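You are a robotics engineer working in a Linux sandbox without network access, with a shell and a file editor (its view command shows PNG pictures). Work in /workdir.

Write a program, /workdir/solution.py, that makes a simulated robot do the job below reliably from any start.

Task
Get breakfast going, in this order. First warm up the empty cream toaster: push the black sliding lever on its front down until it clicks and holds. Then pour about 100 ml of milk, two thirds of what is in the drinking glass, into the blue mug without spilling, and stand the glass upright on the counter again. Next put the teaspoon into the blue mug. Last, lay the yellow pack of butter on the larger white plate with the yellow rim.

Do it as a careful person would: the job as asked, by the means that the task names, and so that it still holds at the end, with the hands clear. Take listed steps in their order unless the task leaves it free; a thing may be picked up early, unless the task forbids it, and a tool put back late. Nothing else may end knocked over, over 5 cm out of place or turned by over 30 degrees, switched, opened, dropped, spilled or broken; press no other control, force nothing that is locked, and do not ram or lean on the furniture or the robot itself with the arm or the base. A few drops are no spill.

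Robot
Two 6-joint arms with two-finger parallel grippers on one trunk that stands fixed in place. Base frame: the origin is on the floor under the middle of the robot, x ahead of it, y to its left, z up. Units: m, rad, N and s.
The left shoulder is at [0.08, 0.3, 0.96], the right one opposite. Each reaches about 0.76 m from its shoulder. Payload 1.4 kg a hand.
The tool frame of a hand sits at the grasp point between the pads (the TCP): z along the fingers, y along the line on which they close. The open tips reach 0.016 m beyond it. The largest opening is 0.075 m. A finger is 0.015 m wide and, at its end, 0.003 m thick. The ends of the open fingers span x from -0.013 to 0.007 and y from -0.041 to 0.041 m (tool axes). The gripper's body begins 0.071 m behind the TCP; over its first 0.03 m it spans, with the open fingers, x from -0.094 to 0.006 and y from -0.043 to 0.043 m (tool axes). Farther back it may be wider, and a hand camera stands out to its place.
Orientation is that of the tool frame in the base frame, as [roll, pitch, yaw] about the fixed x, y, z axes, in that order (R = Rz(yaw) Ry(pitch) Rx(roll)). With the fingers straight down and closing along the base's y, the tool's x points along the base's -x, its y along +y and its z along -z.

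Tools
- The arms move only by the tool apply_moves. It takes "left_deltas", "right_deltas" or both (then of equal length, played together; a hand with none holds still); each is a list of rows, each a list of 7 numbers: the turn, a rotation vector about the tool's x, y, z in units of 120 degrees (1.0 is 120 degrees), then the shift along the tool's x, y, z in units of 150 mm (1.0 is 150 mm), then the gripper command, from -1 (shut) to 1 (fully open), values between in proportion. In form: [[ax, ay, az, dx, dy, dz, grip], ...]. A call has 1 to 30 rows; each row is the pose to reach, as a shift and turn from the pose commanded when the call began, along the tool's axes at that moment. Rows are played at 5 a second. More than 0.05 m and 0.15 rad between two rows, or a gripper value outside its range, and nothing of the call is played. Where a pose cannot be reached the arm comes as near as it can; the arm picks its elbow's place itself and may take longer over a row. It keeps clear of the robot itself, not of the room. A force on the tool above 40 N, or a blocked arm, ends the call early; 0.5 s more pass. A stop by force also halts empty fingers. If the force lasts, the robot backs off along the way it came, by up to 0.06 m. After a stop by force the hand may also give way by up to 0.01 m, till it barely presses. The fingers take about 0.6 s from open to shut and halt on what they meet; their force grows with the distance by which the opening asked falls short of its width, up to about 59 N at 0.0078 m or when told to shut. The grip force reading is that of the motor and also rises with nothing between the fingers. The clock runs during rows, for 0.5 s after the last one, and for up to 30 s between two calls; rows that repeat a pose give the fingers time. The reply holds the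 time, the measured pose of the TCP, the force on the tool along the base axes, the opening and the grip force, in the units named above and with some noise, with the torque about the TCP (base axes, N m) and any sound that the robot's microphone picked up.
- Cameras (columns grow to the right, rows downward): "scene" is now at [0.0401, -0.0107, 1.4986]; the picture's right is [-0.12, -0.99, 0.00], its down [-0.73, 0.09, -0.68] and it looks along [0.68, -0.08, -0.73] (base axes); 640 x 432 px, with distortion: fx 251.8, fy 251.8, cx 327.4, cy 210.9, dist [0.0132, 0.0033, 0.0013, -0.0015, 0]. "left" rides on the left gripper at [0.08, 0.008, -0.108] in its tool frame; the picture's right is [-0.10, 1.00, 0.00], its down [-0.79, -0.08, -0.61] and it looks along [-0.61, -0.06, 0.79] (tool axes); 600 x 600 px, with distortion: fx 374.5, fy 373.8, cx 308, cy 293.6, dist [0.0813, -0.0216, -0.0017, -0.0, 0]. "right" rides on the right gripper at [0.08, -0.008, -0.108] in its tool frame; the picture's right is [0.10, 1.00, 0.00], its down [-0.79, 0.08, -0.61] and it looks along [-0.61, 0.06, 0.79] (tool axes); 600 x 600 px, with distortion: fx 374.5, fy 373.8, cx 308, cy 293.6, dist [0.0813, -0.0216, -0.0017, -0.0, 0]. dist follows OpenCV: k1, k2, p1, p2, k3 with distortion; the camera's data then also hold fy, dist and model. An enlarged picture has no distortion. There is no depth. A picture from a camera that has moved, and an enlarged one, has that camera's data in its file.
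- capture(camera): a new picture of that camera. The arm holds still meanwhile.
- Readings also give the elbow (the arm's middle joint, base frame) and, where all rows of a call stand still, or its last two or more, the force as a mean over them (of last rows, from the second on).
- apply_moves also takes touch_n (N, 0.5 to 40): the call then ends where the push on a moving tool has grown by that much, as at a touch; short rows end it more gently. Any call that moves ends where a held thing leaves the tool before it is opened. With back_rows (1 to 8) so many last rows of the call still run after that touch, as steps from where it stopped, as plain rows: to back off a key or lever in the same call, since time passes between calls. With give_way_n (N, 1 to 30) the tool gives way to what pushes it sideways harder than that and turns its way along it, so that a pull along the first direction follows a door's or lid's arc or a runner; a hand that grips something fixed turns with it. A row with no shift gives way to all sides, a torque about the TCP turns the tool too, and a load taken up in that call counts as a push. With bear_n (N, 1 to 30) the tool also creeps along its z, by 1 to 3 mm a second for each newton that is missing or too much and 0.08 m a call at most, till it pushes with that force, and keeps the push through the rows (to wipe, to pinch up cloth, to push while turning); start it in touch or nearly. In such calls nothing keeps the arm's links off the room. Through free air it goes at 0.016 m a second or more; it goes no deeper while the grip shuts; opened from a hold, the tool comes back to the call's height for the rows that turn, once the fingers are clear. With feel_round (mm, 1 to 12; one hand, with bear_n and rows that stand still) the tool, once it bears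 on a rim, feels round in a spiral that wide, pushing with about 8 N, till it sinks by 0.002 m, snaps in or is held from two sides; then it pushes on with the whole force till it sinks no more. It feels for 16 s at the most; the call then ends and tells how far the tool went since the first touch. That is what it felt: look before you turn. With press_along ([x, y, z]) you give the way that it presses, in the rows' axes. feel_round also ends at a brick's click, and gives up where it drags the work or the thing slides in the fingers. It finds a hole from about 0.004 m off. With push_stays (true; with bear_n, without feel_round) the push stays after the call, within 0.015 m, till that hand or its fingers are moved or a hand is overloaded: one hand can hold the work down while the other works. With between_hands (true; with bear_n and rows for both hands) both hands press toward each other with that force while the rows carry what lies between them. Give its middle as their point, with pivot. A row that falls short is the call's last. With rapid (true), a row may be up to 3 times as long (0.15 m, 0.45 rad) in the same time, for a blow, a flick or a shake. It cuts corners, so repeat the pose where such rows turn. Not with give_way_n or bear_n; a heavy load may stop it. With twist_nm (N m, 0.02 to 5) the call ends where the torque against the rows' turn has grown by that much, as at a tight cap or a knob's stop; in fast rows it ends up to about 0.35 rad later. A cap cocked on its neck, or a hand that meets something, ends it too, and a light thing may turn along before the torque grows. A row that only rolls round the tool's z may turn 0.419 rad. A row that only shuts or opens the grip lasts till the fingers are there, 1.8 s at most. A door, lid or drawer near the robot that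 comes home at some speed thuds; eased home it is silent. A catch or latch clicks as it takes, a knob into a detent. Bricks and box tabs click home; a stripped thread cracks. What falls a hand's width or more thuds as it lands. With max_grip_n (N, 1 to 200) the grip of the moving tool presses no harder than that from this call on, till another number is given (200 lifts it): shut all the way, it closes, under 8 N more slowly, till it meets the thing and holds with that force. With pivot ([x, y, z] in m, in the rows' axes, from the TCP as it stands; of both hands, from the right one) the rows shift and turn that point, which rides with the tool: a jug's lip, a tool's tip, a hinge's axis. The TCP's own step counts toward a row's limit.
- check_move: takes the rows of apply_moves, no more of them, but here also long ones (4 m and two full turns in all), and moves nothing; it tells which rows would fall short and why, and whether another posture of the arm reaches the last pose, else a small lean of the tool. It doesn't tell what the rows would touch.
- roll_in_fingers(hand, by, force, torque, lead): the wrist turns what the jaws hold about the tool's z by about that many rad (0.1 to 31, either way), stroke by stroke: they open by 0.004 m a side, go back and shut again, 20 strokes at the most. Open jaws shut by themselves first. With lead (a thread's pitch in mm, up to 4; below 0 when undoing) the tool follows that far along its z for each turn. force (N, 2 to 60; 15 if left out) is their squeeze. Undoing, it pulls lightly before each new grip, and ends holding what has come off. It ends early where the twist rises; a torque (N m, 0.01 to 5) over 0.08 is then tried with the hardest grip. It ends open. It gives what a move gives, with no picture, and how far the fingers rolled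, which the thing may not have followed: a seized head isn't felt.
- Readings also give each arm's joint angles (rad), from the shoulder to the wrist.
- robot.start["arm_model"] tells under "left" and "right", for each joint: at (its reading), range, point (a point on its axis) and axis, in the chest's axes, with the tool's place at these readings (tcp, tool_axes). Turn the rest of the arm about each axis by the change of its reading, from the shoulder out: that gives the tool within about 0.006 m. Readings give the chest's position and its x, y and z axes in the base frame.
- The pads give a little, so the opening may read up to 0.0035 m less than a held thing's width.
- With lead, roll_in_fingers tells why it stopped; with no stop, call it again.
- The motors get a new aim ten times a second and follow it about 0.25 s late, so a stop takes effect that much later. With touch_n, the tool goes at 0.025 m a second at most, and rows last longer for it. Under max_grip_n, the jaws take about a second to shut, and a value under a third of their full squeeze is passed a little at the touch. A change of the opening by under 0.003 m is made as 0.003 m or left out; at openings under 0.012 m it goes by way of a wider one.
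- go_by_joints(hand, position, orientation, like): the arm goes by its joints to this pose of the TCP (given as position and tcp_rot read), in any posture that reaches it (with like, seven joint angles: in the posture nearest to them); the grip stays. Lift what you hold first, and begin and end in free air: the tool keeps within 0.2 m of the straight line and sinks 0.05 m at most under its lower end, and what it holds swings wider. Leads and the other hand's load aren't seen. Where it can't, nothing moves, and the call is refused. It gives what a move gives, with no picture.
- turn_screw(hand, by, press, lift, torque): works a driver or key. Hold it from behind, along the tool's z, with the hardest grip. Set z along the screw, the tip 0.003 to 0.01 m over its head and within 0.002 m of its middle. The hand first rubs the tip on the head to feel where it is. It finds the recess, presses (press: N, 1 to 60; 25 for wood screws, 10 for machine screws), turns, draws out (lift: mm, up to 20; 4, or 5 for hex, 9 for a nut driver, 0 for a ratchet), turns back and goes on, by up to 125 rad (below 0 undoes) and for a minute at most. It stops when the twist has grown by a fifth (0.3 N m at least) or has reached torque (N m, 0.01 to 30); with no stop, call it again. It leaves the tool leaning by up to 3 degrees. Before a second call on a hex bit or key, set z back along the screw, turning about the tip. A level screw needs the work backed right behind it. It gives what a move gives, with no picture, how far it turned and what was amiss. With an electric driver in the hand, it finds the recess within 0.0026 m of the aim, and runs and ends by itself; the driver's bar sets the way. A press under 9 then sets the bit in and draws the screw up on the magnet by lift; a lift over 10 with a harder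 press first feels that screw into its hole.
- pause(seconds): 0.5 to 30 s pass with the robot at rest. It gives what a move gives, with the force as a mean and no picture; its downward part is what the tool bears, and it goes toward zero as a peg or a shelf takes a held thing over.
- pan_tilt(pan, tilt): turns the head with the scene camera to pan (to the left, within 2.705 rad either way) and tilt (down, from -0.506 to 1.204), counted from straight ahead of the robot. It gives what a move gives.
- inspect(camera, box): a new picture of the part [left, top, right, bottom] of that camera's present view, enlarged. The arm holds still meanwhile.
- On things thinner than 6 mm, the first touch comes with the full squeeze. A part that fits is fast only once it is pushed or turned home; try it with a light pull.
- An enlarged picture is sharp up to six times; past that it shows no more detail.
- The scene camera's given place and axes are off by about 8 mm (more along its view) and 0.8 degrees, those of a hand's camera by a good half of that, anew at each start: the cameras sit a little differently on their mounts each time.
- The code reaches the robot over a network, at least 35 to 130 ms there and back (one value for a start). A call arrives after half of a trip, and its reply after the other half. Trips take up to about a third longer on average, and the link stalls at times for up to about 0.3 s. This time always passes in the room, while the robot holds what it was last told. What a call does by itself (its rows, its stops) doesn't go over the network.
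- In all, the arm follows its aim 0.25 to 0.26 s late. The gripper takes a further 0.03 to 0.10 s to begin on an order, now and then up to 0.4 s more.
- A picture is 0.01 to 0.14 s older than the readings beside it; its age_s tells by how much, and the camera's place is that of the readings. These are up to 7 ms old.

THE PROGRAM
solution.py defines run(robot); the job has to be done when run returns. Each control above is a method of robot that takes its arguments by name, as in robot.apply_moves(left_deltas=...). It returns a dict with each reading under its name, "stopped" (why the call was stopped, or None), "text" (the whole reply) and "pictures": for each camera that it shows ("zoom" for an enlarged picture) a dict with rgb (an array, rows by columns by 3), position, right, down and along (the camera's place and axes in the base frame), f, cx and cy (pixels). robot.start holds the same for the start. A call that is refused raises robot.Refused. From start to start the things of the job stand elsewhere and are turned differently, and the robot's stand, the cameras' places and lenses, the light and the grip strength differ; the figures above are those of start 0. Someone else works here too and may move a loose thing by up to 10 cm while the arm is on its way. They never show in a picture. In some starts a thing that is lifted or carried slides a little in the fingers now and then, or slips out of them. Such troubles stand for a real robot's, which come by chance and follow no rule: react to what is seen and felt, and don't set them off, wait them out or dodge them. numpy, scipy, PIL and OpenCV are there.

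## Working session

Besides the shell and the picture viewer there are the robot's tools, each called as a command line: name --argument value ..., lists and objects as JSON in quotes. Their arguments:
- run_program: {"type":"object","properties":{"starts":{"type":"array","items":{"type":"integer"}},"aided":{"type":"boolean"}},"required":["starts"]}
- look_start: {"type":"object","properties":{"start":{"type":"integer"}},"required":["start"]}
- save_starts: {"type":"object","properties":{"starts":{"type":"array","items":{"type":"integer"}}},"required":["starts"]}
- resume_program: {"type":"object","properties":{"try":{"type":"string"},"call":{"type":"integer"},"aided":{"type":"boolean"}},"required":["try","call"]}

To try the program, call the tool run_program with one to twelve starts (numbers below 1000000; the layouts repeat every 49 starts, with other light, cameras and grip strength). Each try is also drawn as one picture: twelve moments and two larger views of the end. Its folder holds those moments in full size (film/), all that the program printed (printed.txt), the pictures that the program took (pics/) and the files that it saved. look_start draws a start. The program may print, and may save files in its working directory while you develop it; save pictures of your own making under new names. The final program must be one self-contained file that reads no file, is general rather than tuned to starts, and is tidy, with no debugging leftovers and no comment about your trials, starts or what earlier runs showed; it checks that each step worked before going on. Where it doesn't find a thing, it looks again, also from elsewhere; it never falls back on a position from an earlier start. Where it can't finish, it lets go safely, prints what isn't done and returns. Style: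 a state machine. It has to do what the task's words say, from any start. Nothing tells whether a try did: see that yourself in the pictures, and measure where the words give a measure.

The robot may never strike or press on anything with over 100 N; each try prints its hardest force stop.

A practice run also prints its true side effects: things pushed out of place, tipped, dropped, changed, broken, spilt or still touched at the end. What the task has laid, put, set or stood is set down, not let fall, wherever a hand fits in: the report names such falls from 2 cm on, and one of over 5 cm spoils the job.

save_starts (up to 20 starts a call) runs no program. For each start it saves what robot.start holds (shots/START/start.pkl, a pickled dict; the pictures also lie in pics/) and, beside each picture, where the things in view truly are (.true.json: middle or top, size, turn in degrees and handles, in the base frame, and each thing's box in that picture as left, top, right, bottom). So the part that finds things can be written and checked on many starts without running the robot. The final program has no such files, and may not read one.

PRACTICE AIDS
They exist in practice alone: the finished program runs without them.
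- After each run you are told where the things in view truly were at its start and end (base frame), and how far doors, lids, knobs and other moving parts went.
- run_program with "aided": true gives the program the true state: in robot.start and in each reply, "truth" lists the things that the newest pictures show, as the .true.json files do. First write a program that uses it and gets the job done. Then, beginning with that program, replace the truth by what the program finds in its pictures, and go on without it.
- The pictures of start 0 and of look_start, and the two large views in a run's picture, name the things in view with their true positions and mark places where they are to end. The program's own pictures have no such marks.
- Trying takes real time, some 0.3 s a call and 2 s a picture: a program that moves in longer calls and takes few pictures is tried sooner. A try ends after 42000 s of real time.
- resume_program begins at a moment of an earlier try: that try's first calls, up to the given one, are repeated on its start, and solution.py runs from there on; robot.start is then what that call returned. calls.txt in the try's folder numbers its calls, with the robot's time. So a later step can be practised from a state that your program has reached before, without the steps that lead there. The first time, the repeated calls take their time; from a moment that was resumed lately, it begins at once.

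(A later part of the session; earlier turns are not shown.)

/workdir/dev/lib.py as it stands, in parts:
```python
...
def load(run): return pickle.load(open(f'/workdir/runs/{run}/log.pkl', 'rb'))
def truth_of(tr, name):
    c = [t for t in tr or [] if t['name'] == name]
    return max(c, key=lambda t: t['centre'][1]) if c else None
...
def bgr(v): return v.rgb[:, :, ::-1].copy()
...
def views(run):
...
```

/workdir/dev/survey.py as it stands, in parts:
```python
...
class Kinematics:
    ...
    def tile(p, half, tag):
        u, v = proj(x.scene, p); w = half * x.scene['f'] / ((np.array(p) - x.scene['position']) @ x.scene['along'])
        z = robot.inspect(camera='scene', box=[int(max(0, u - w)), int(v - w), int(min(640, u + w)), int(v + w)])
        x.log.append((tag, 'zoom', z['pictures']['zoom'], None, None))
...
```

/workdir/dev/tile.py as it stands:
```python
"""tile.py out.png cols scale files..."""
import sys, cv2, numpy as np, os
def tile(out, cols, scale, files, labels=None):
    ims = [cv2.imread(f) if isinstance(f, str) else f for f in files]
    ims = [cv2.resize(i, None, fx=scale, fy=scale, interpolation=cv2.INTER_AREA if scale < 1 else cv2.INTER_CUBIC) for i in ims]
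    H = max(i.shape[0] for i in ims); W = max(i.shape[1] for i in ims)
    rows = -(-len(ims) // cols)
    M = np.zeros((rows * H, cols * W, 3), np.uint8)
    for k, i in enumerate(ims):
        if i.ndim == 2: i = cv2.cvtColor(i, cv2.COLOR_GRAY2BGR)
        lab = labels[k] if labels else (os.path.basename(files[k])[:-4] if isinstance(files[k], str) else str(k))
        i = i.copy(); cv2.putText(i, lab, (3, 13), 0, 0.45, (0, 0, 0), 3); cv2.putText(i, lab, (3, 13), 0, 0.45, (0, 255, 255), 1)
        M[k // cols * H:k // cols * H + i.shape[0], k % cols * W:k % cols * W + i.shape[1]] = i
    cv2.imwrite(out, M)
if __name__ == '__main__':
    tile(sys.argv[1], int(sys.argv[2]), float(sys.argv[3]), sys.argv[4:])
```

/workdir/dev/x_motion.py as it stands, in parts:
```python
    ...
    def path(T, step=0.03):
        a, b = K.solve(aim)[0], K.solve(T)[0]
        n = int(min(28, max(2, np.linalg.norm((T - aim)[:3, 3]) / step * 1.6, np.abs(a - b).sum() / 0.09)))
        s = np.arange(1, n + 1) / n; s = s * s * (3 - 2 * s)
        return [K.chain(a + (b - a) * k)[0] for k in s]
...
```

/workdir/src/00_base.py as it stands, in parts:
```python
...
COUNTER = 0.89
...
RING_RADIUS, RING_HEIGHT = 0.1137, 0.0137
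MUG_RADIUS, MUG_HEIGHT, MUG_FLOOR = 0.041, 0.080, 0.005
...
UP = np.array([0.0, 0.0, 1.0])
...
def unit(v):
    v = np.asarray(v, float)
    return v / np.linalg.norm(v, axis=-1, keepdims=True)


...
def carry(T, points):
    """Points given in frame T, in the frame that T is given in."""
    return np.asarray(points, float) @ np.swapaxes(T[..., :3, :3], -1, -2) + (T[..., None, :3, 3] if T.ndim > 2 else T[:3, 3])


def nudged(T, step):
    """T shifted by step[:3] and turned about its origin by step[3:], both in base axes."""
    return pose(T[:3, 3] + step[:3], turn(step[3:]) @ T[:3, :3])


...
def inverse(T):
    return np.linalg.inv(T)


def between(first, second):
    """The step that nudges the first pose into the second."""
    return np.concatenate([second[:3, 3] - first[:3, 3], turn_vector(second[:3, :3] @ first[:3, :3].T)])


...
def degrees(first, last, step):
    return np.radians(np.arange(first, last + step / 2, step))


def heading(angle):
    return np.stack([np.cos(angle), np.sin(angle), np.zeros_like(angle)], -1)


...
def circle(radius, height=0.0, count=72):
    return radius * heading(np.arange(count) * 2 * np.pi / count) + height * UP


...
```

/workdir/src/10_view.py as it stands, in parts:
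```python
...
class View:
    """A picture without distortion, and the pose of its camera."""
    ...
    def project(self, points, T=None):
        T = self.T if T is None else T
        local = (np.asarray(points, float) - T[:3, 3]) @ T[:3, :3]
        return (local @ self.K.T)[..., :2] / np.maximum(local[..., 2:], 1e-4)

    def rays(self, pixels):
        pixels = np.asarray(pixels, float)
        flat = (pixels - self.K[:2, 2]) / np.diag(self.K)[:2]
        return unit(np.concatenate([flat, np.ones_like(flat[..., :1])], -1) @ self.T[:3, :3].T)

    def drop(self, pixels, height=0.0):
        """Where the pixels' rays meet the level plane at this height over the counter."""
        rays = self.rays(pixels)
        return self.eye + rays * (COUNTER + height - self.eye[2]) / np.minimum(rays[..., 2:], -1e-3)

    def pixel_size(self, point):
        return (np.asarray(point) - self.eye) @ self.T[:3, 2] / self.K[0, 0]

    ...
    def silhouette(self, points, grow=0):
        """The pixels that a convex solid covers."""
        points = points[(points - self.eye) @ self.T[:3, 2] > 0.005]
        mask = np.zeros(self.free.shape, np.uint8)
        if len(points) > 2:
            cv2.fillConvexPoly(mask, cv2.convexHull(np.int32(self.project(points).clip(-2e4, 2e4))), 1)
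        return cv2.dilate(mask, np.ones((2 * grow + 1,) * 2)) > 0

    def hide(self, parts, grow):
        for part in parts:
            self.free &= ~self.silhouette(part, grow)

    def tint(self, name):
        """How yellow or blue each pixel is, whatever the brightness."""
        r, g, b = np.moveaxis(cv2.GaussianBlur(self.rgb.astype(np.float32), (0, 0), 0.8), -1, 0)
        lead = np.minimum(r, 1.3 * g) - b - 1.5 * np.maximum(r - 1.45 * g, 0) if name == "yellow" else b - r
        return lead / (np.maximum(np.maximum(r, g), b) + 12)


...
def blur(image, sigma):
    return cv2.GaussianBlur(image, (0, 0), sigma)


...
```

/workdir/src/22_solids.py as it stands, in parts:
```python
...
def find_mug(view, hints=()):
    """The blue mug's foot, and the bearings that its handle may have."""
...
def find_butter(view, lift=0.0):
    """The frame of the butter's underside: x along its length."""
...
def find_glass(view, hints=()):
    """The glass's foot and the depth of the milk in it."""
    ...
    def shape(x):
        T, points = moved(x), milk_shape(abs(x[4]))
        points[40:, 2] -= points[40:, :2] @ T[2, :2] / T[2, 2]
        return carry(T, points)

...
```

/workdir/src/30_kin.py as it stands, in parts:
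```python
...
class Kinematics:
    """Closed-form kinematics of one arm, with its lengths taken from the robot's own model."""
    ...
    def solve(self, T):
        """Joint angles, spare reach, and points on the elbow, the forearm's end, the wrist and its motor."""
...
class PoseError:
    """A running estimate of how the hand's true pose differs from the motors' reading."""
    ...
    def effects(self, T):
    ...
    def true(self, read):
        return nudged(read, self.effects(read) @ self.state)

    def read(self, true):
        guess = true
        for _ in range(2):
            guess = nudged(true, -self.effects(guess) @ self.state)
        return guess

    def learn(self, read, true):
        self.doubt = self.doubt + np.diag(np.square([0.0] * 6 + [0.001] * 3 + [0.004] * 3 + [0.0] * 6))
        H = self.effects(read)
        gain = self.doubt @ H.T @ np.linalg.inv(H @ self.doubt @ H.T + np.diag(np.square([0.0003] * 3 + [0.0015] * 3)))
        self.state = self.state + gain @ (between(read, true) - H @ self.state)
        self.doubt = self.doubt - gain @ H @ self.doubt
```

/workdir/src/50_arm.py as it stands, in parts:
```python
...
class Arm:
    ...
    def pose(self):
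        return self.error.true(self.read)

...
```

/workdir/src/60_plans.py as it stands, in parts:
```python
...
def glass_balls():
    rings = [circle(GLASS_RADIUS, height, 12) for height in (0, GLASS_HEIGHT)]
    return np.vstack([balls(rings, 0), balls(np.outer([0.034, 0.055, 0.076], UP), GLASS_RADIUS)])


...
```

```bash
cd /workdir/dev; cat > /tmp/t31.py <<'EOF'
# add truth of held things, in the map frame
import sys; sys.path.insert(0,'/workdir/dev')
from lib import *
D=pickle.load(open('/tmp/looks.pkl','rb'))
for s,d in D.items():
    L=views(s); k=24 if s=='2' else 0; T=[e['view'] for e in L[k:k+4]]
    tr=lambda n,j: truth_of(L[k+j]['truth'],n)
    m=[t for t in L[k+2]['truth'] if t['name']=='enamel mug']; m=max(m,key=lambda t:t['centre'][1])
    mug=np.array(m['centre'])-0.0195*heading(np.radians(m['yaw']))
    fm=find_mug(T[2]); P=[(d['plate'],tr('plate',1)['centre']),(find_butter(T[0])[0][:3,3],tr('butter pack',0)['centre']),(find_glass(T[2])[0],tr('drinking glass',2)['centre'])]+([(fm[0],mug)] if fm else [])
    a=np.array([p[0][:2] for p in P]); b=np.array([p[1][:2] for p in P]); za,zb=a@[1,1j],b@[1,1j]
    c=np.polyfit(zb,za,1); print(s,'scale %.3f rot %.1f'%(abs(c[0]),np.degrees(np.angle(c[0]))),'res',(1000*np.abs(np.polyval(c,zb)-za)).round(1))
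    for r in d['rows']:
        r['truth']={}
        for n in ('teaspoon','butter pack','drinking glass'):
            t=truth_of(L[r['i']]['truth'],n)
            if t: z=np.polyval(c,np.array(t['centre'][:2])@[1,1j]); r['truth'][n]=np.array([z.real,z.imag,COUNTER+abs(c[0])*(t['centre'][2]-COUNTER)])
pickle.dump(D,open('/tmp/looks2.pkl','wb'))
EOF
python3 /tmp/t31.py
cat > /tmp/t32.py <<'EOF'
import sys; sys.path.insert(0,'/workdir/dev')
from lib import *
D=pickle.load(open('/tmp/looks2.pkl','rb'))
def mk(K,T):
    v=View.__new__(View); v.K,v.T=K,T; return v
def resid(r,T,plate,p):
    v=mk(r['K'],T@r['mount']); out=[]
    if len(r['pts']):
        far=np.linalg.norm(r['pts']-v.eye,axis=1)[:,None]
        out.append(((v.project(r['pts'])-r['px'])/v.K[0,0]*far/(p['s0']+p['s1']*far)).ravel()*np.sqrt(min(1,p['n']/len(far))))
    if len(r['ring'])>=10 and p['nr']:
        q=v.drop(r['ring'],RING_HEIGHT); rad=(q-plate)*(1,1,0); far=np.linalg.norm(q-v.eye,axis=1)
        m=(np.linalg.norm(rad,axis=1)-RING_RADIUS)*v.rays(r['ring'])[:,2]/np.hypot(v.rays(r['ring'])[:,2],(v.rays(r['ring'])*unit(rad)).sum(1))/(p['r0']+p['s1']*far)
        out.append(m/(1+(m/2)**2)**0.25*np.sqrt(p['nr']/96))
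    return np.concatenate(out) if out else np.zeros(0)
def run(s,p,old=False):
    d=D[s]; E={c:PoseError(Kinematics(d['st']['arm_model'][c],np.array(d['st']['chest position']))) for c in('left','right')}; lastq={}; res=[]
    for r in d['rows']:
        e=E[r['cam']]; q=e.kinematics.solve(r['read'])[0]; mv=min(np.abs(q-lastq.get(r['cam'],q)).sum(),2.0); lastq[r['cam']]=q
        if old:
            if r['located']: e.learn(r['read'],r['T']@inverse(r['mount']))
            res.append((r,e.true(r['read']),None,None)); continue
        e.doubt=e.doubt+np.diag(np.square([p['j0']]*3+[p['j1']]*3+[p['h0']]*3+[p['h1']]*3+[0]*6))*(mv+p['m0'])
        H=e.effects(r['read']); S=H@e.doubt@H.T; W=np.linalg.cholesky(np.linalg.inv(S)).T; pred=e.true(r['read'])
        x=np.zeros(6); nis=None
        if len(resid(r,pred,d['plate'],p)):
            f=lambda x: np.concatenate([resid(r,nudged(pred,x),d['plate'],p),W@x])
            b=optimize.least_squares(f,between(pred,r['T']@inverse(r['mount'])),x_scale=0.01,method='lm',max_nfev=40); x=b.x
            C=np.linalg.inv(b.jac.T@b.jac); G=e.doubt@H.T@np.linalg.inv(S)
            e.state=e.state+G@x; e.doubt=e.doubt-G@(S-C)@G.T; nis=np.sum((W@x)**2)
        res.append((r,e.true(r['read']),x,nis))
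    return res
def errors(s,res):
    held={}; out=[]
    for r,T,x,nis in res:
        c=r['cam']
        if r['by']=='hold':
            n=min(r['truth'],key=lambda n:np.linalg.norm(r['truth'][n]-T[:3,3])); held[c]=(n,carry(inverse(T),r['truth'][n]),0); continue
        if r['by'] in('approach','ready'): held.pop(c,None)
        if c in held:
            n,loc,k=held[c]
            if n=='drinking glass' and s in('1','10','51'): continue
            if n=='teaspoon' and (r['by']=='set_down' or (r['by']=='pass_spoon' and k>=2)): continue
            held[c]=(n,loc,k+(r['by']=='pass_spoon'))
            if n in r['truth']: out.append((s,r['i'],r['by'],1000*(carry(T,loc)-r['truth'][n])))
    return out
P0=dict(s0=0.0003,s1=0.001,n=10,nr=20,r0=0.0005,j0=0.001,j1=0.004,h0=0.001,h1=0.001,m0=0.1)
def score(p,old=False,show=False):
    E=[e for s in D for e in errors(s,run(s,p,old))]; n=np.array([np.linalg.norm(e[3]) for e in E])
    if show:
        for e in E:
            if np.linalg.norm(e[3])>show: print('  ',*e[:3],e[3].round(1))
    return 'n %d rms %.2f med %.2f max %.1f | pass rms %.2f'%(len(n),np.sqrt(np.mean(n**2)),np.median(n),n.max(),np.sqrt(np.mean([x**2 for x,e in zip(n,E) if e[2]=='pass_spoon'])))
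if __name__=='__main__':
    t0=time.time(); print('old',score(P0,True,6)); print('new',score(P0,False,5),time.time()-t0)
EOF
python3 /tmp/t32.py
```

```text
0 scale 0.994 rot 0.6 res [0.3 0.3 1.  0.9]
1 scale 0.995 rot -0.1 res [0.2 0.3 0.9 0.7]
2 scale 0.991 rot -0.5 res [0.2 0.1 0.1]
4 scale 0.992 rot 0.7 res [0.2 0.3 0.8 0.7]
5 scale 0.992 rot -0.1 res [0.5 0.4 0.8 0.9]
6 scale 0.993 rot 0.3 res [0.3 0.3 1.  0.9]
7 scale 0.994 rot -0.4 res [0.7 0.5 1.5 1.8]
10 scale 0.993 rot -0.6 res [0.3 0.3 1.1 1. ]
51 scale 0.991 rot -0.1 res [0.2 0.1 0.1]
   0 39 pass_spoon [-140.6   86.8  113. ]
   0 40 pass_spoon [-117.8  122.7   86.6]
   0 43 pass_spoon [-115.7  124.7   85. ]
   0 44 pass_spoon [-115.8  124.5   84.4]
   0 48 put_spoon [ -59.8 -124.6  140.1]
   0 50 put_spoon [ -48.2 -129.2   66.1]
   0 52 put_spoon [ -81.8 -126.6   99.3]
   2 64 pass_spoon [-119.   113.1   67.8]
   2 65 pass_spoon [-90.4 155.6  39.8]
   2 68 pass_spoon [-87.8 156.5  40.7]
   2 69 pass_spoon [-87.4 156.6  40.4]
   2 73 put_spoon [-118.  -172.2  133.8]
   2 75 put_spoon [ -93.8 -178.3   51.4]
   2 77 put_spoon [-117.2 -173.3   93.9]
   4 41 pass_spoon [ 27.3 100.2 138.6]
   4 42 pass_spoon [ 55.7 133.3 108.5]
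   4 45 pass_spoon [ 60.1 135.8 108.8]
   4 46 pass_spoon [ 60.3 135.6 105.9]
   4 50 put_spoon [  31.1 -124.1  129.4]
   4 52 put_spoon [  45.7 -134.    57.7]
   4 54 put_spoon [   2.2 -128.    78.9]
   5 47 pass_spoon [-142.8  189.8   80.5]
   5 48 pass_spoon [-112.8  218.9   53.5]
   5 51 pass_spoon [-109.7  221.7   52.6]
   5 52 pass_spoon [-109.7  221.9   52.6]
   5 56 put_spoon [ -59.4 -112.8  139.9]
   5 58 put_spoon [ -37.7 -116.8   50.3]
   5 60 put_spoon [ -65.9 -112.    85.5]
   6 39 pass_spoon [-118.5  131.1   59.5]
   6 40 pass_spoon [-107.8  178.2   36.8]
   6 43 pass_spoon [-107.8  180.9   35.7]
   6 44 pass_spoon [-106.   179.1   34.7]
   6 48 put_spoon [-67.8 -95.2 145.9]
   6 50 put_spoon [ -46.1 -101.8   46.3]
   6 52 put_spoon [-72.  -97.4  75.8]
   10 50 pass_spoon [ -7.5   8.1 -21.1]
   10 71 set_down [ 5.3 -2.  13.3]
   10 72 set_down [ 4.2 -0.4 12.6]
old n 149 rms 93.97 med 1.43 max 253.0 | pass rms 152.42
   0 39 pass_spoon [-140.3   86.9  113.2]
   0 40 pass_spoon [-117.7  122.8   86.5]
   0 43 pass_spoon [-115.3  124.3   84.8]
   0 44 pass_spoon [-115.5  124.3   84.3]
   0 48 put_spoon [ -59.6 -124.5  140.4]
   0 50 put_spoon [ -48.1 -129.2   66.1]
   0 52 put_spoon [ -81.7 -126.7   99.5]
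   2 64 pass_spoon [-117.5  112.6   68.7]
   2 65 pass_spoon [-89.6 155.5  40.6]
   2 68 pass_spoon [-86.4 156.7  41.1]
   2 69 pass_spoon [-86.6 156.7  40.8]
   2 73 put_spoon [-116.8 -171.9  134.5]
   2 75 put_spoon [ -92.7 -178.2   51.6]
   2 77 put_spoon [-116.2 -173.1   94.3]
   4 41 pass_spoon [ 27.6 100.2 138.5]
   4 42 pass_spoon [ 55.8 133.6 108.4]
   4 45 pass_spoon [ 60.1 135.8 108.8]
   4 46 pass_spoon [ 60.4 135.6 105.9]
   4 50 put_spoon [  30.7 -124.7  130. ]
   4 52 put_spoon [  45.7 -134.    57.7]
   4 54 put_spoon [   2.2 -128.2   79. ]
   5 47 pass_spoon [-142.7  189.7   80.6]
   5 48 pass_spoon [-112.4  219.3   53.1]
   5 51 pass_spoon [-109.8  222.    52.5]
   5 52 pass_spoon [-109.8  222.    52.5]
   5 56 put_spoon [ -59.2 -112.5  140.2]
   5 58 put_spoon [ -37.8 -116.8   50.4]
   5 60 put_spoon [ -66.  -112.    85.7]
   6 39 pass_spoon [-118.2  131.4   59.4]
   6 40 pass_spoon [-107.9  178.6   37.1]
   6 43 pass_spoon [-107.1  179.7   35.9]
   6 44 pass_spoon [-105.8  179.4   34.4]
   6 48 put_spoon [-66.7 -94.5 146.5]
   6 50 put_spoon [ -46.5 -101.3   45.5]
   6 52 put_spoon [-72.1 -97.   75.6]
   10 45 pass_spoon [1.5 4.5 2. ]
   10 50 pass_spoon [ -6.7  11.1 -19.3]
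   10 71 set_down [ 4.8 -2.4 14.1]
   10 72 set_down [ 3.5 -0.8 13.4]
new n 149 rms 93.90 med 1.27 max 253.2 | pass rms 152.31 2.1499276161193848
```

```bash
cd /workdir/dev; python3 - <<'EOF'
s=open('/tmp/t32.py').read()
s=s.replace("        if r['by'] in('approach','ready'): held.pop(c,None)\n","        if r['by'] in('approach','ready') or (c=='right' and 'spoon' in r['by']): held.pop(c,None)\n        if (s,r['i']) in (('10',50),('10',71),('10',72)): continue\n")
s=s.replace("t0=time.time(); print('old',score(P0,True,6)); print('new',score(P0,False,5),time.time()-t0)","""print('old',score(P0,True,4)); print('new',score(P0,False,3.5))
    for k,vs in dict(s0=(0.00015,0.0006),s1=(0.0003,0.003),n=(4,30),nr=(0,8,50),j0=(0.0003,0.003),j1=(0.001,0.01),h0=(0.0003,0.003),h1=(0.0003,0.004),m0=(0.02,0.4)).items():
        for v in vs: print(k,v,score({**P0,k:v}))""")
open('/tmp/t32.py','w').write(s)
EOF
python3 /tmp/t32.py
```

```text
   5 71 set_down [1.4 4.7 1.3]
   5 72 set_down [0.9 5.4 0.4]
   10 53 pass_spoon [-18.5  30.9  35.4]
   51 53 pass_spoon [ 1.8 -2.6  3.2]
old n 112 rms 5.03 med 1.06 max 50.4 | pass rms 12.71
   4 22 weigh_glass [-1.4  1.8  3.2]
   10 45 pass_spoon [1.5 4.5 2. ]
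   10 53 pass_spoon [-17.4  31.5  36.9]
new n 112 rms 5.03 med 0.91 max 51.5 | pass rms 12.98
s0 0.00015 n 112 rms 5.01 med 0.88 max 51.3 | pass rms 12.92
s0 0.0006 n 112 rms 5.07 med 0.96 max 51.7 | pass rms 13.08
s1 0.0003 n 112 rms 5.00 med 0.88 max 51.3 | pass rms 12.90
s1 0.003 n 112 rms 5.11 med 1.00 max 52.0 | pass rms 13.16
n 4 n 112 rms 5.08 med 0.97 max 51.7 | pass rms 13.09
n 30 n 112 rms 5.00 med 0.90 max 51.2 | pass rms 12.89
nr 0 n 112 rms 5.06 med 0.88 max 51.8 | pass rms 13.06
nr 8 n 112 rms 5.04 med 0.91 max 51.6 | pass rms 13.02
nr 50 n 112 rms 5.02 med 0.90 max 51.4 | pass rms 12.95
j0 0.0003 n 112 rms 4.98 med 0.92 max 50.8 | pass rms 12.82
j0 0.003 n 112 rms 5.13 med 0.87 max 52.8 | pass rms 13.26
j1 0.001 n 112 rms 5.34 med 0.95 max 54.7 | pass rms 13.79
j1 0.01 n 112 rms 4.86 med 0.94 max 49.6 | pass rms 12.52
h0 0.0003 n 112 rms 5.06 med 0.97 max 51.3 | pass rms 13.01
h0 0.003 n 112 rms 5.20 med 0.92 max 53.5 | pass rms 13.43
h1 0.0003 n 112 rms 5.04 med 0.91 max 51.6 | pass rms 13.00
h1 0.004 n 112 rms 4.94 med 0.89 max 50.5 | pass rms 12.75
m0 0.02 n 112 rms 5.00 med 0.93 max 51.1 | pass rms 12.89
m0 0.4 n 112 rms 5.07 med 0.89 max 51.9 | pass rms 13.08
```

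```bash
cd /workdir/dev; cat > /tmp/t33.py <<'EOF'
import sys; sys.path.insert(0,'/workdir/dev')
from lib import *
for s,idx in (('10',(44,45,46,47,48,49,50,53,70,71,72)),('4',(38,39,40,44,47)),('6',(36,37,38,42))):
    L=views(s); st=pickle.load(open(f'/workdir/shots/{int(s)%49}/start.pkl','rb')); K=Kinematics(st['arm_model']['left'],np.array(st['chest position']))
    for i in idx:
        e=L[i]; t=truth_of(e['truth'],'teaspoon' if i<60 else 'butter pack')
        print(s,i,e['cam'],e['n'],t and t['centre'],*([e['read'][:3,3],(e['pose']-e['read'])[:3,3],K.solve(e['read'])[0]] if e['cam']=='left' else []))
EOF
python3 /tmp/t33.py; sed -n '112,128p' ../runs/012_start10/calls.txt
```

```text
10 44 left 113 [0.572, 0.148, 0.95] [0.5705 0.1518 0.9588] [-0.0079 -0.0174  0.0032] [0.3193 1.0633 0.3036 1.3985 1.8166 0.5095]
10 45 left 116 [0.52, -0.096, 0.943] [ 0.5299 -0.091   0.9672] [-0.0196 -0.0062 -0.0139] [ 0.6297  0.8426  0.8637  0.713   1.1135 -1.0421]
10 46 zoom 117 [0.53, -0.103, 0.967]
10 47 right 120 [0.53, -0.103, 0.967]
10 48 right 123 [0.53, -0.103, 0.968]
10 49 zoom 126 [0.53, -0.104, 0.968]
10 50 left 127 [0.53, -0.104, 0.968] [ 0.5314 -0.0923  0.9707] [-0.0196 -0.0064 -0.014 ] [ 0.63    0.8459  0.8491  0.7151  1.1136 -1.0423]
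10 53 left 133 [0.537, -0.103, 0.962] [ 0.5207 -0.059   1.0026] [-0.0134 -0.0157  0.0043] [ 0.5872  0.7072  0.9604  0.7589  1.0832 -1.0819]
10 70 left 168 [0.616, -0.053, 0.983] [ 0.6154 -0.0472  0.9633] [-0.0114 -0.0141  0.0191] [ 0.5484  1.0648  0.5034  0.6833  1.5047 -0.0986]
10 71 left 170 [0.607, -0.053, 0.936] [ 0.6105 -0.0497  0.93  ] [-0.0103 -0.0145  0.0189] [ 0.5558  1.0668  0.607   0.6207  1.5049 -0.1012]
10 72 left 174 [0.611, -0.059, 0.923] [ 0.6134 -0.0541  0.9161] [-0.0103 -0.0144  0.019 ] [ 0.5602  1.0616  0.6839  0.5299  1.5071 -0.1086]
4 38 left 96 [0.51, 0.174, 0.935] [0.5088 0.1763 0.9447] [-0.012   0.0044 -0.0007] [0.2662 0.7676 0.8894 1.253  1.6063 0.1621]
4 39 left 99 [0.565, -0.099, 1.027] [ 0.5634 -0.0886  1.0298] [-0.0083  0.0082 -0.0009] [ 0.4853  1.1287  0.2406  0.858   0.7103 -0.6416]
4 40 zoom 100 [0.565, -0.099, 1.027]
4 44 left 110 [0.564, -0.1, 1.027] [ 0.5632 -0.0894  1.0299] [-0.0078  0.0082 -0.0007] [ 0.4866  1.129   0.2406  0.8559  0.7106 -0.6418]
4 47 left 116 [0.565, -0.1, 1.024] [ 0.562  -0.0452  1.0414] [-0.0126  0.0065 -0.0016] [ 0.4116  0.9385  0.5477  0.8081  0.6434 -0.7288]
6 36 left 91 [0.528, 0.207, 0.935] [0.5271 0.2062 0.9452] [-0.0143  0.0006 -0.0017] [0.2047 0.7754 0.8766 1.219  1.6266 0.1437]
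6 37 left 94 [0.476, -0.054, 0.967] [ 0.472  -0.0517  0.977 ] [-0.0117  0.0056 -0.0052] [ 0.6511  0.3588  1.7592  0.0312  1.1837 -0.9281]
6 38 zoom 95 [0.476, -0.054, 0.968]
6 42 left 104 [0.476, -0.055, 0.968] [ 0.4721 -0.0525  0.9776] [-0.0113  0.0055 -0.005 ] [ 0.6523  0.3594  1.7574  0.0302  1.1839 -0.9282]
112 188.8 s apply_moves
113 188.9 s capture
114 190.9 s apply_moves
115 197.4 s apply_moves
116 197.5 s capture
117 198.4 s inspect
118 200.6 s apply_moves
119 205.4 s apply_moves
120 205.5 s capture
121 206.8 s apply_moves
122 210.2 s apply_moves
123 210.3 s capture
124 212.4 s apply_moves
125 213.3 s apply_moves
126 213.4 s inspect
127 213.5 s capture
128 217.4 s apply_moves
```

```bash
cd /workdir/dev; cat > /tmp/t34.py <<'EOF'
import sys,json; sys.path.insert(0,'/workdir/dev')
from lib import *
for s in '0 1 2 4 5 6 7 10 51'.split():
    L=views(s); o=[]; run=sorted(glob.glob('/workdir/runs/*_start'+s))[-1]
    calls=[l.split() for l in open(run+'/calls.txt')]
    for i,(a,b) in enumerate(zip(L,L[1:])):
        if a['cam']!='zoom' and b['n']==a['n']+1 and calls[a['n']-2][3]=='apply_moves':
            for n in ('teaspoon','butter pack','drinking glass'):
                ta,tb=truth_of(a['truth'],n),truth_of(b['truth'],n)
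                if ta and tb and np.linalg.norm(np.array(ta['centre'])-a['pose'][:3,3])<0.08: o.append('%d:%.0f'%(i,1000*np.linalg.norm(np.array(ta['centre'])-tb['centre'])))
    j=json.load(open(run+'/pics/000_left.json'))
    print(s,j.get('age_s'),*o)
EOF
python3 /tmp/t34.py
```

```text
0 0.028 16:0 18:0 20:0 23:0 37:0 44:0 48:0 50:0 60:0
1 0.034 16:0 18:0 20:0 23:0 25:0 28:0 31:0 55:0 62:0 66:1 68:0 78:0
2 0.031 41:0 43:0 45:0 48:0 62:0 69:0 73:1 75:0 85:1
4 0.028 18:0 20:0 22:1 25:0 39:0 46:0 50:0 52:0
5 0.036 16:0 18:0 20:0 23:0 25:0 28:0 31:0 45:0 52:0 56:0 58:0 68:0
6 0.026 16:0 18:0 20:0 23:0 37:1 44:1 48:14 50:0
7 0.017 16:0 18:0 20:0 23:0
10 0.039 16:0 18:0 20:0 23:0 25:0 28:0 31:0 45:27 52:1 56:0 58:0 68:0
51 0.096 32:0 34:0 36:0 39:1 53:0 60:0 64:0 66:0 76:0
```

```bash
cd /workdir/dev; cat > /tmp/t35.py <<'EOF'
import sys; sys.path.insert(0,'/tmp')
from t32 import *
p={**P0,**dict(s0=0.0002,s1=0.0006,n=15,nr=0,j0=0.001,j1=0.005,h0=0.001,h1=0.002,m0=0.1)}
N=[]
for s in D:
    for r,T,x,nis in run(s,p):
        if nis is not None:
            N.append(nis)
            if nis>14: print(s,r['i'],r['by'],'%.0f'%nis,(1000*x[:3]).round(1),np.degrees(x[3:]).round(1))
print(len(N),np.percentile(N,[50,75,90,97]))
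EOF
python3 /tmp/t35.py
```

```text
2 85 take_butter 19 [ 0.  -1.3 -1.8] [-0.   0.2 -0.3]
4 20 weigh_glass 15 [-0.8  0.6 -1.7] [0.1 0.1 0.6]
4 30 set_down 15 [1.  0.9 0.7] [-0.1  0.  -0.6]
6 48 put_spoon 35 [5.8 2.2 9.7] [ 0.1 -2.6  0.1]
6 50 put_spoon 87 [ -4.7   1.5 -10.8] [0.4 2.3 0.1]
10 45 pass_spoon 55 [ -2.   10.1 -19.3] [3.  1.5 0.6]
10 53 pass_spoon 306 [  6.3 -10.4  17.6] [-2.6 -2.5  0.1]
10 70 lay_butter 55 [ 5.8  2.5 16.7] [-1.2 -2.1  0.7]
393 [ 1.4664  3.2887  6.3485 11.5972]
```

```bash
cd /workdir/dev; cat > /tmp/t36.py <<'EOF'
import sys; sys.path.insert(0,'/workdir/dev')
from lib import *
def dark_in_mug(view,foot):
    size=view.pixel_size(foot+MUG_HEIGHT*UP); grey=blur(view.grey,0.7)
    inside=view.silhouette(circle(MUG_RADIUS-0.007,MUG_HEIGHT)+foot)
    lightest=cv2.morphologyEx(grey*inside,cv2.MORPH_CLOSE,np.ones((int(0.014/size),)*2))
    m=inside&(grey<0.7*lightest)
    return m.sum()*size**2*1e6,m
def agree(view,foot):
    body=view.silhouette(np.vstack([circle(MUG_RADIUS-0.007,h) for h in (0.008,0.07)])+foot)&~view.silhouette(circle(MUG_RADIUS+0.004,MUG_HEIGHT)+foot)&view.free
    return body.sum()*view.pixel_size(foot)**2*1e4,(view.tint('blue')[body]>0.2).mean() if body.any() else -1
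ims=[];names=[]
for s in '0 1 2 4 5 6 10 51'.split():
    L=views(s); a=[i for i,e in enumerate(L) if e['by']=='set_down'][0]; a=[i for i in range(a,len(L)) if L[i]['cam']=='zoom'][1]
    b=[i for i,e in enumerate(L) if e['by']=='put_spoon'][-1]; o=[]
    for i in (a,b+1,b):
        v=L[i]['view']; f=find_mug(v,[f[0]] if i==b else [])
        if f is None: o.append('none'); continue
        ar,m=dark_in_mug(v,f[0]); o.append('%.0f'%ar); im=bgr(v); im[m]=(255,0,255)
        c=np.int32(v.project(f[0]+0.07*UP)).clip(110,np.array(im.shape[1::-1])-110); ims.append(im[c[1]-110:c[1]+110,c[0]-110:c[0]+110].copy()); names.append('%s:%d'%(s,i))
    foot=find_mug(L[a]['view'])[0]; h=[i for i,e in enumerate(L) if e['by']=='hold'][0]; p=[i for i,e in enumerate(L) if e['by']=='pour_milk'][0]
    g=find_glass(L[h-2]['view']); G=inverse(L[h]['pose'])@pose(g[0])
    for i in (p-2,p-1,p):
        v=L[i]['view']
        if L[i]['cam']!='zoom': v.hide([carry(L[i]['pose']@G,glass_balls()[:,:3])],8)
        o.append('| %s %.1fcm2 %.2f'%(L[i]['cam'],*agree(v,foot)))
    print(s,*o)
tile('/tmp/a.png',9,0.8,ims,names)
EOF
python3 /tmp/t36.py
```

```text
0 27 129 85 | right 17.2cm2 1.00 | zoom 0.0cm2 -1.00 | right 11.0cm2 1.00
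1 9 49 65 | right 20.9cm2 1.00 | zoom 0.0cm2 -1.00 | right 17.0cm2 1.00Traceback (most recent call last):
  File "/tmp/t36.py", line 17, in <module>
    v=L[i]['view']; f=find_mug(v,[f[0]] if i==b else [])
                                  ~^^^
TypeError: 'NoneType' object is not subscriptable
```

```bash
cd /workdir; ls; wc -l src/*
```

```text
dev
pics
runs
shots
solution.py
src
start0
  124 src/00_base.py
  198 src/10_view.py
   42 src/20_plate.py
   64 src/21_spoon.py
  174 src/22_solids.py
   46 src/23_toaster.py
   99 src/30_kin.py
  107 src/40_room.py
  226 src/50_arm.py
  246 src/60_plans.py
  450 src/70_job.py
 1776 total
```

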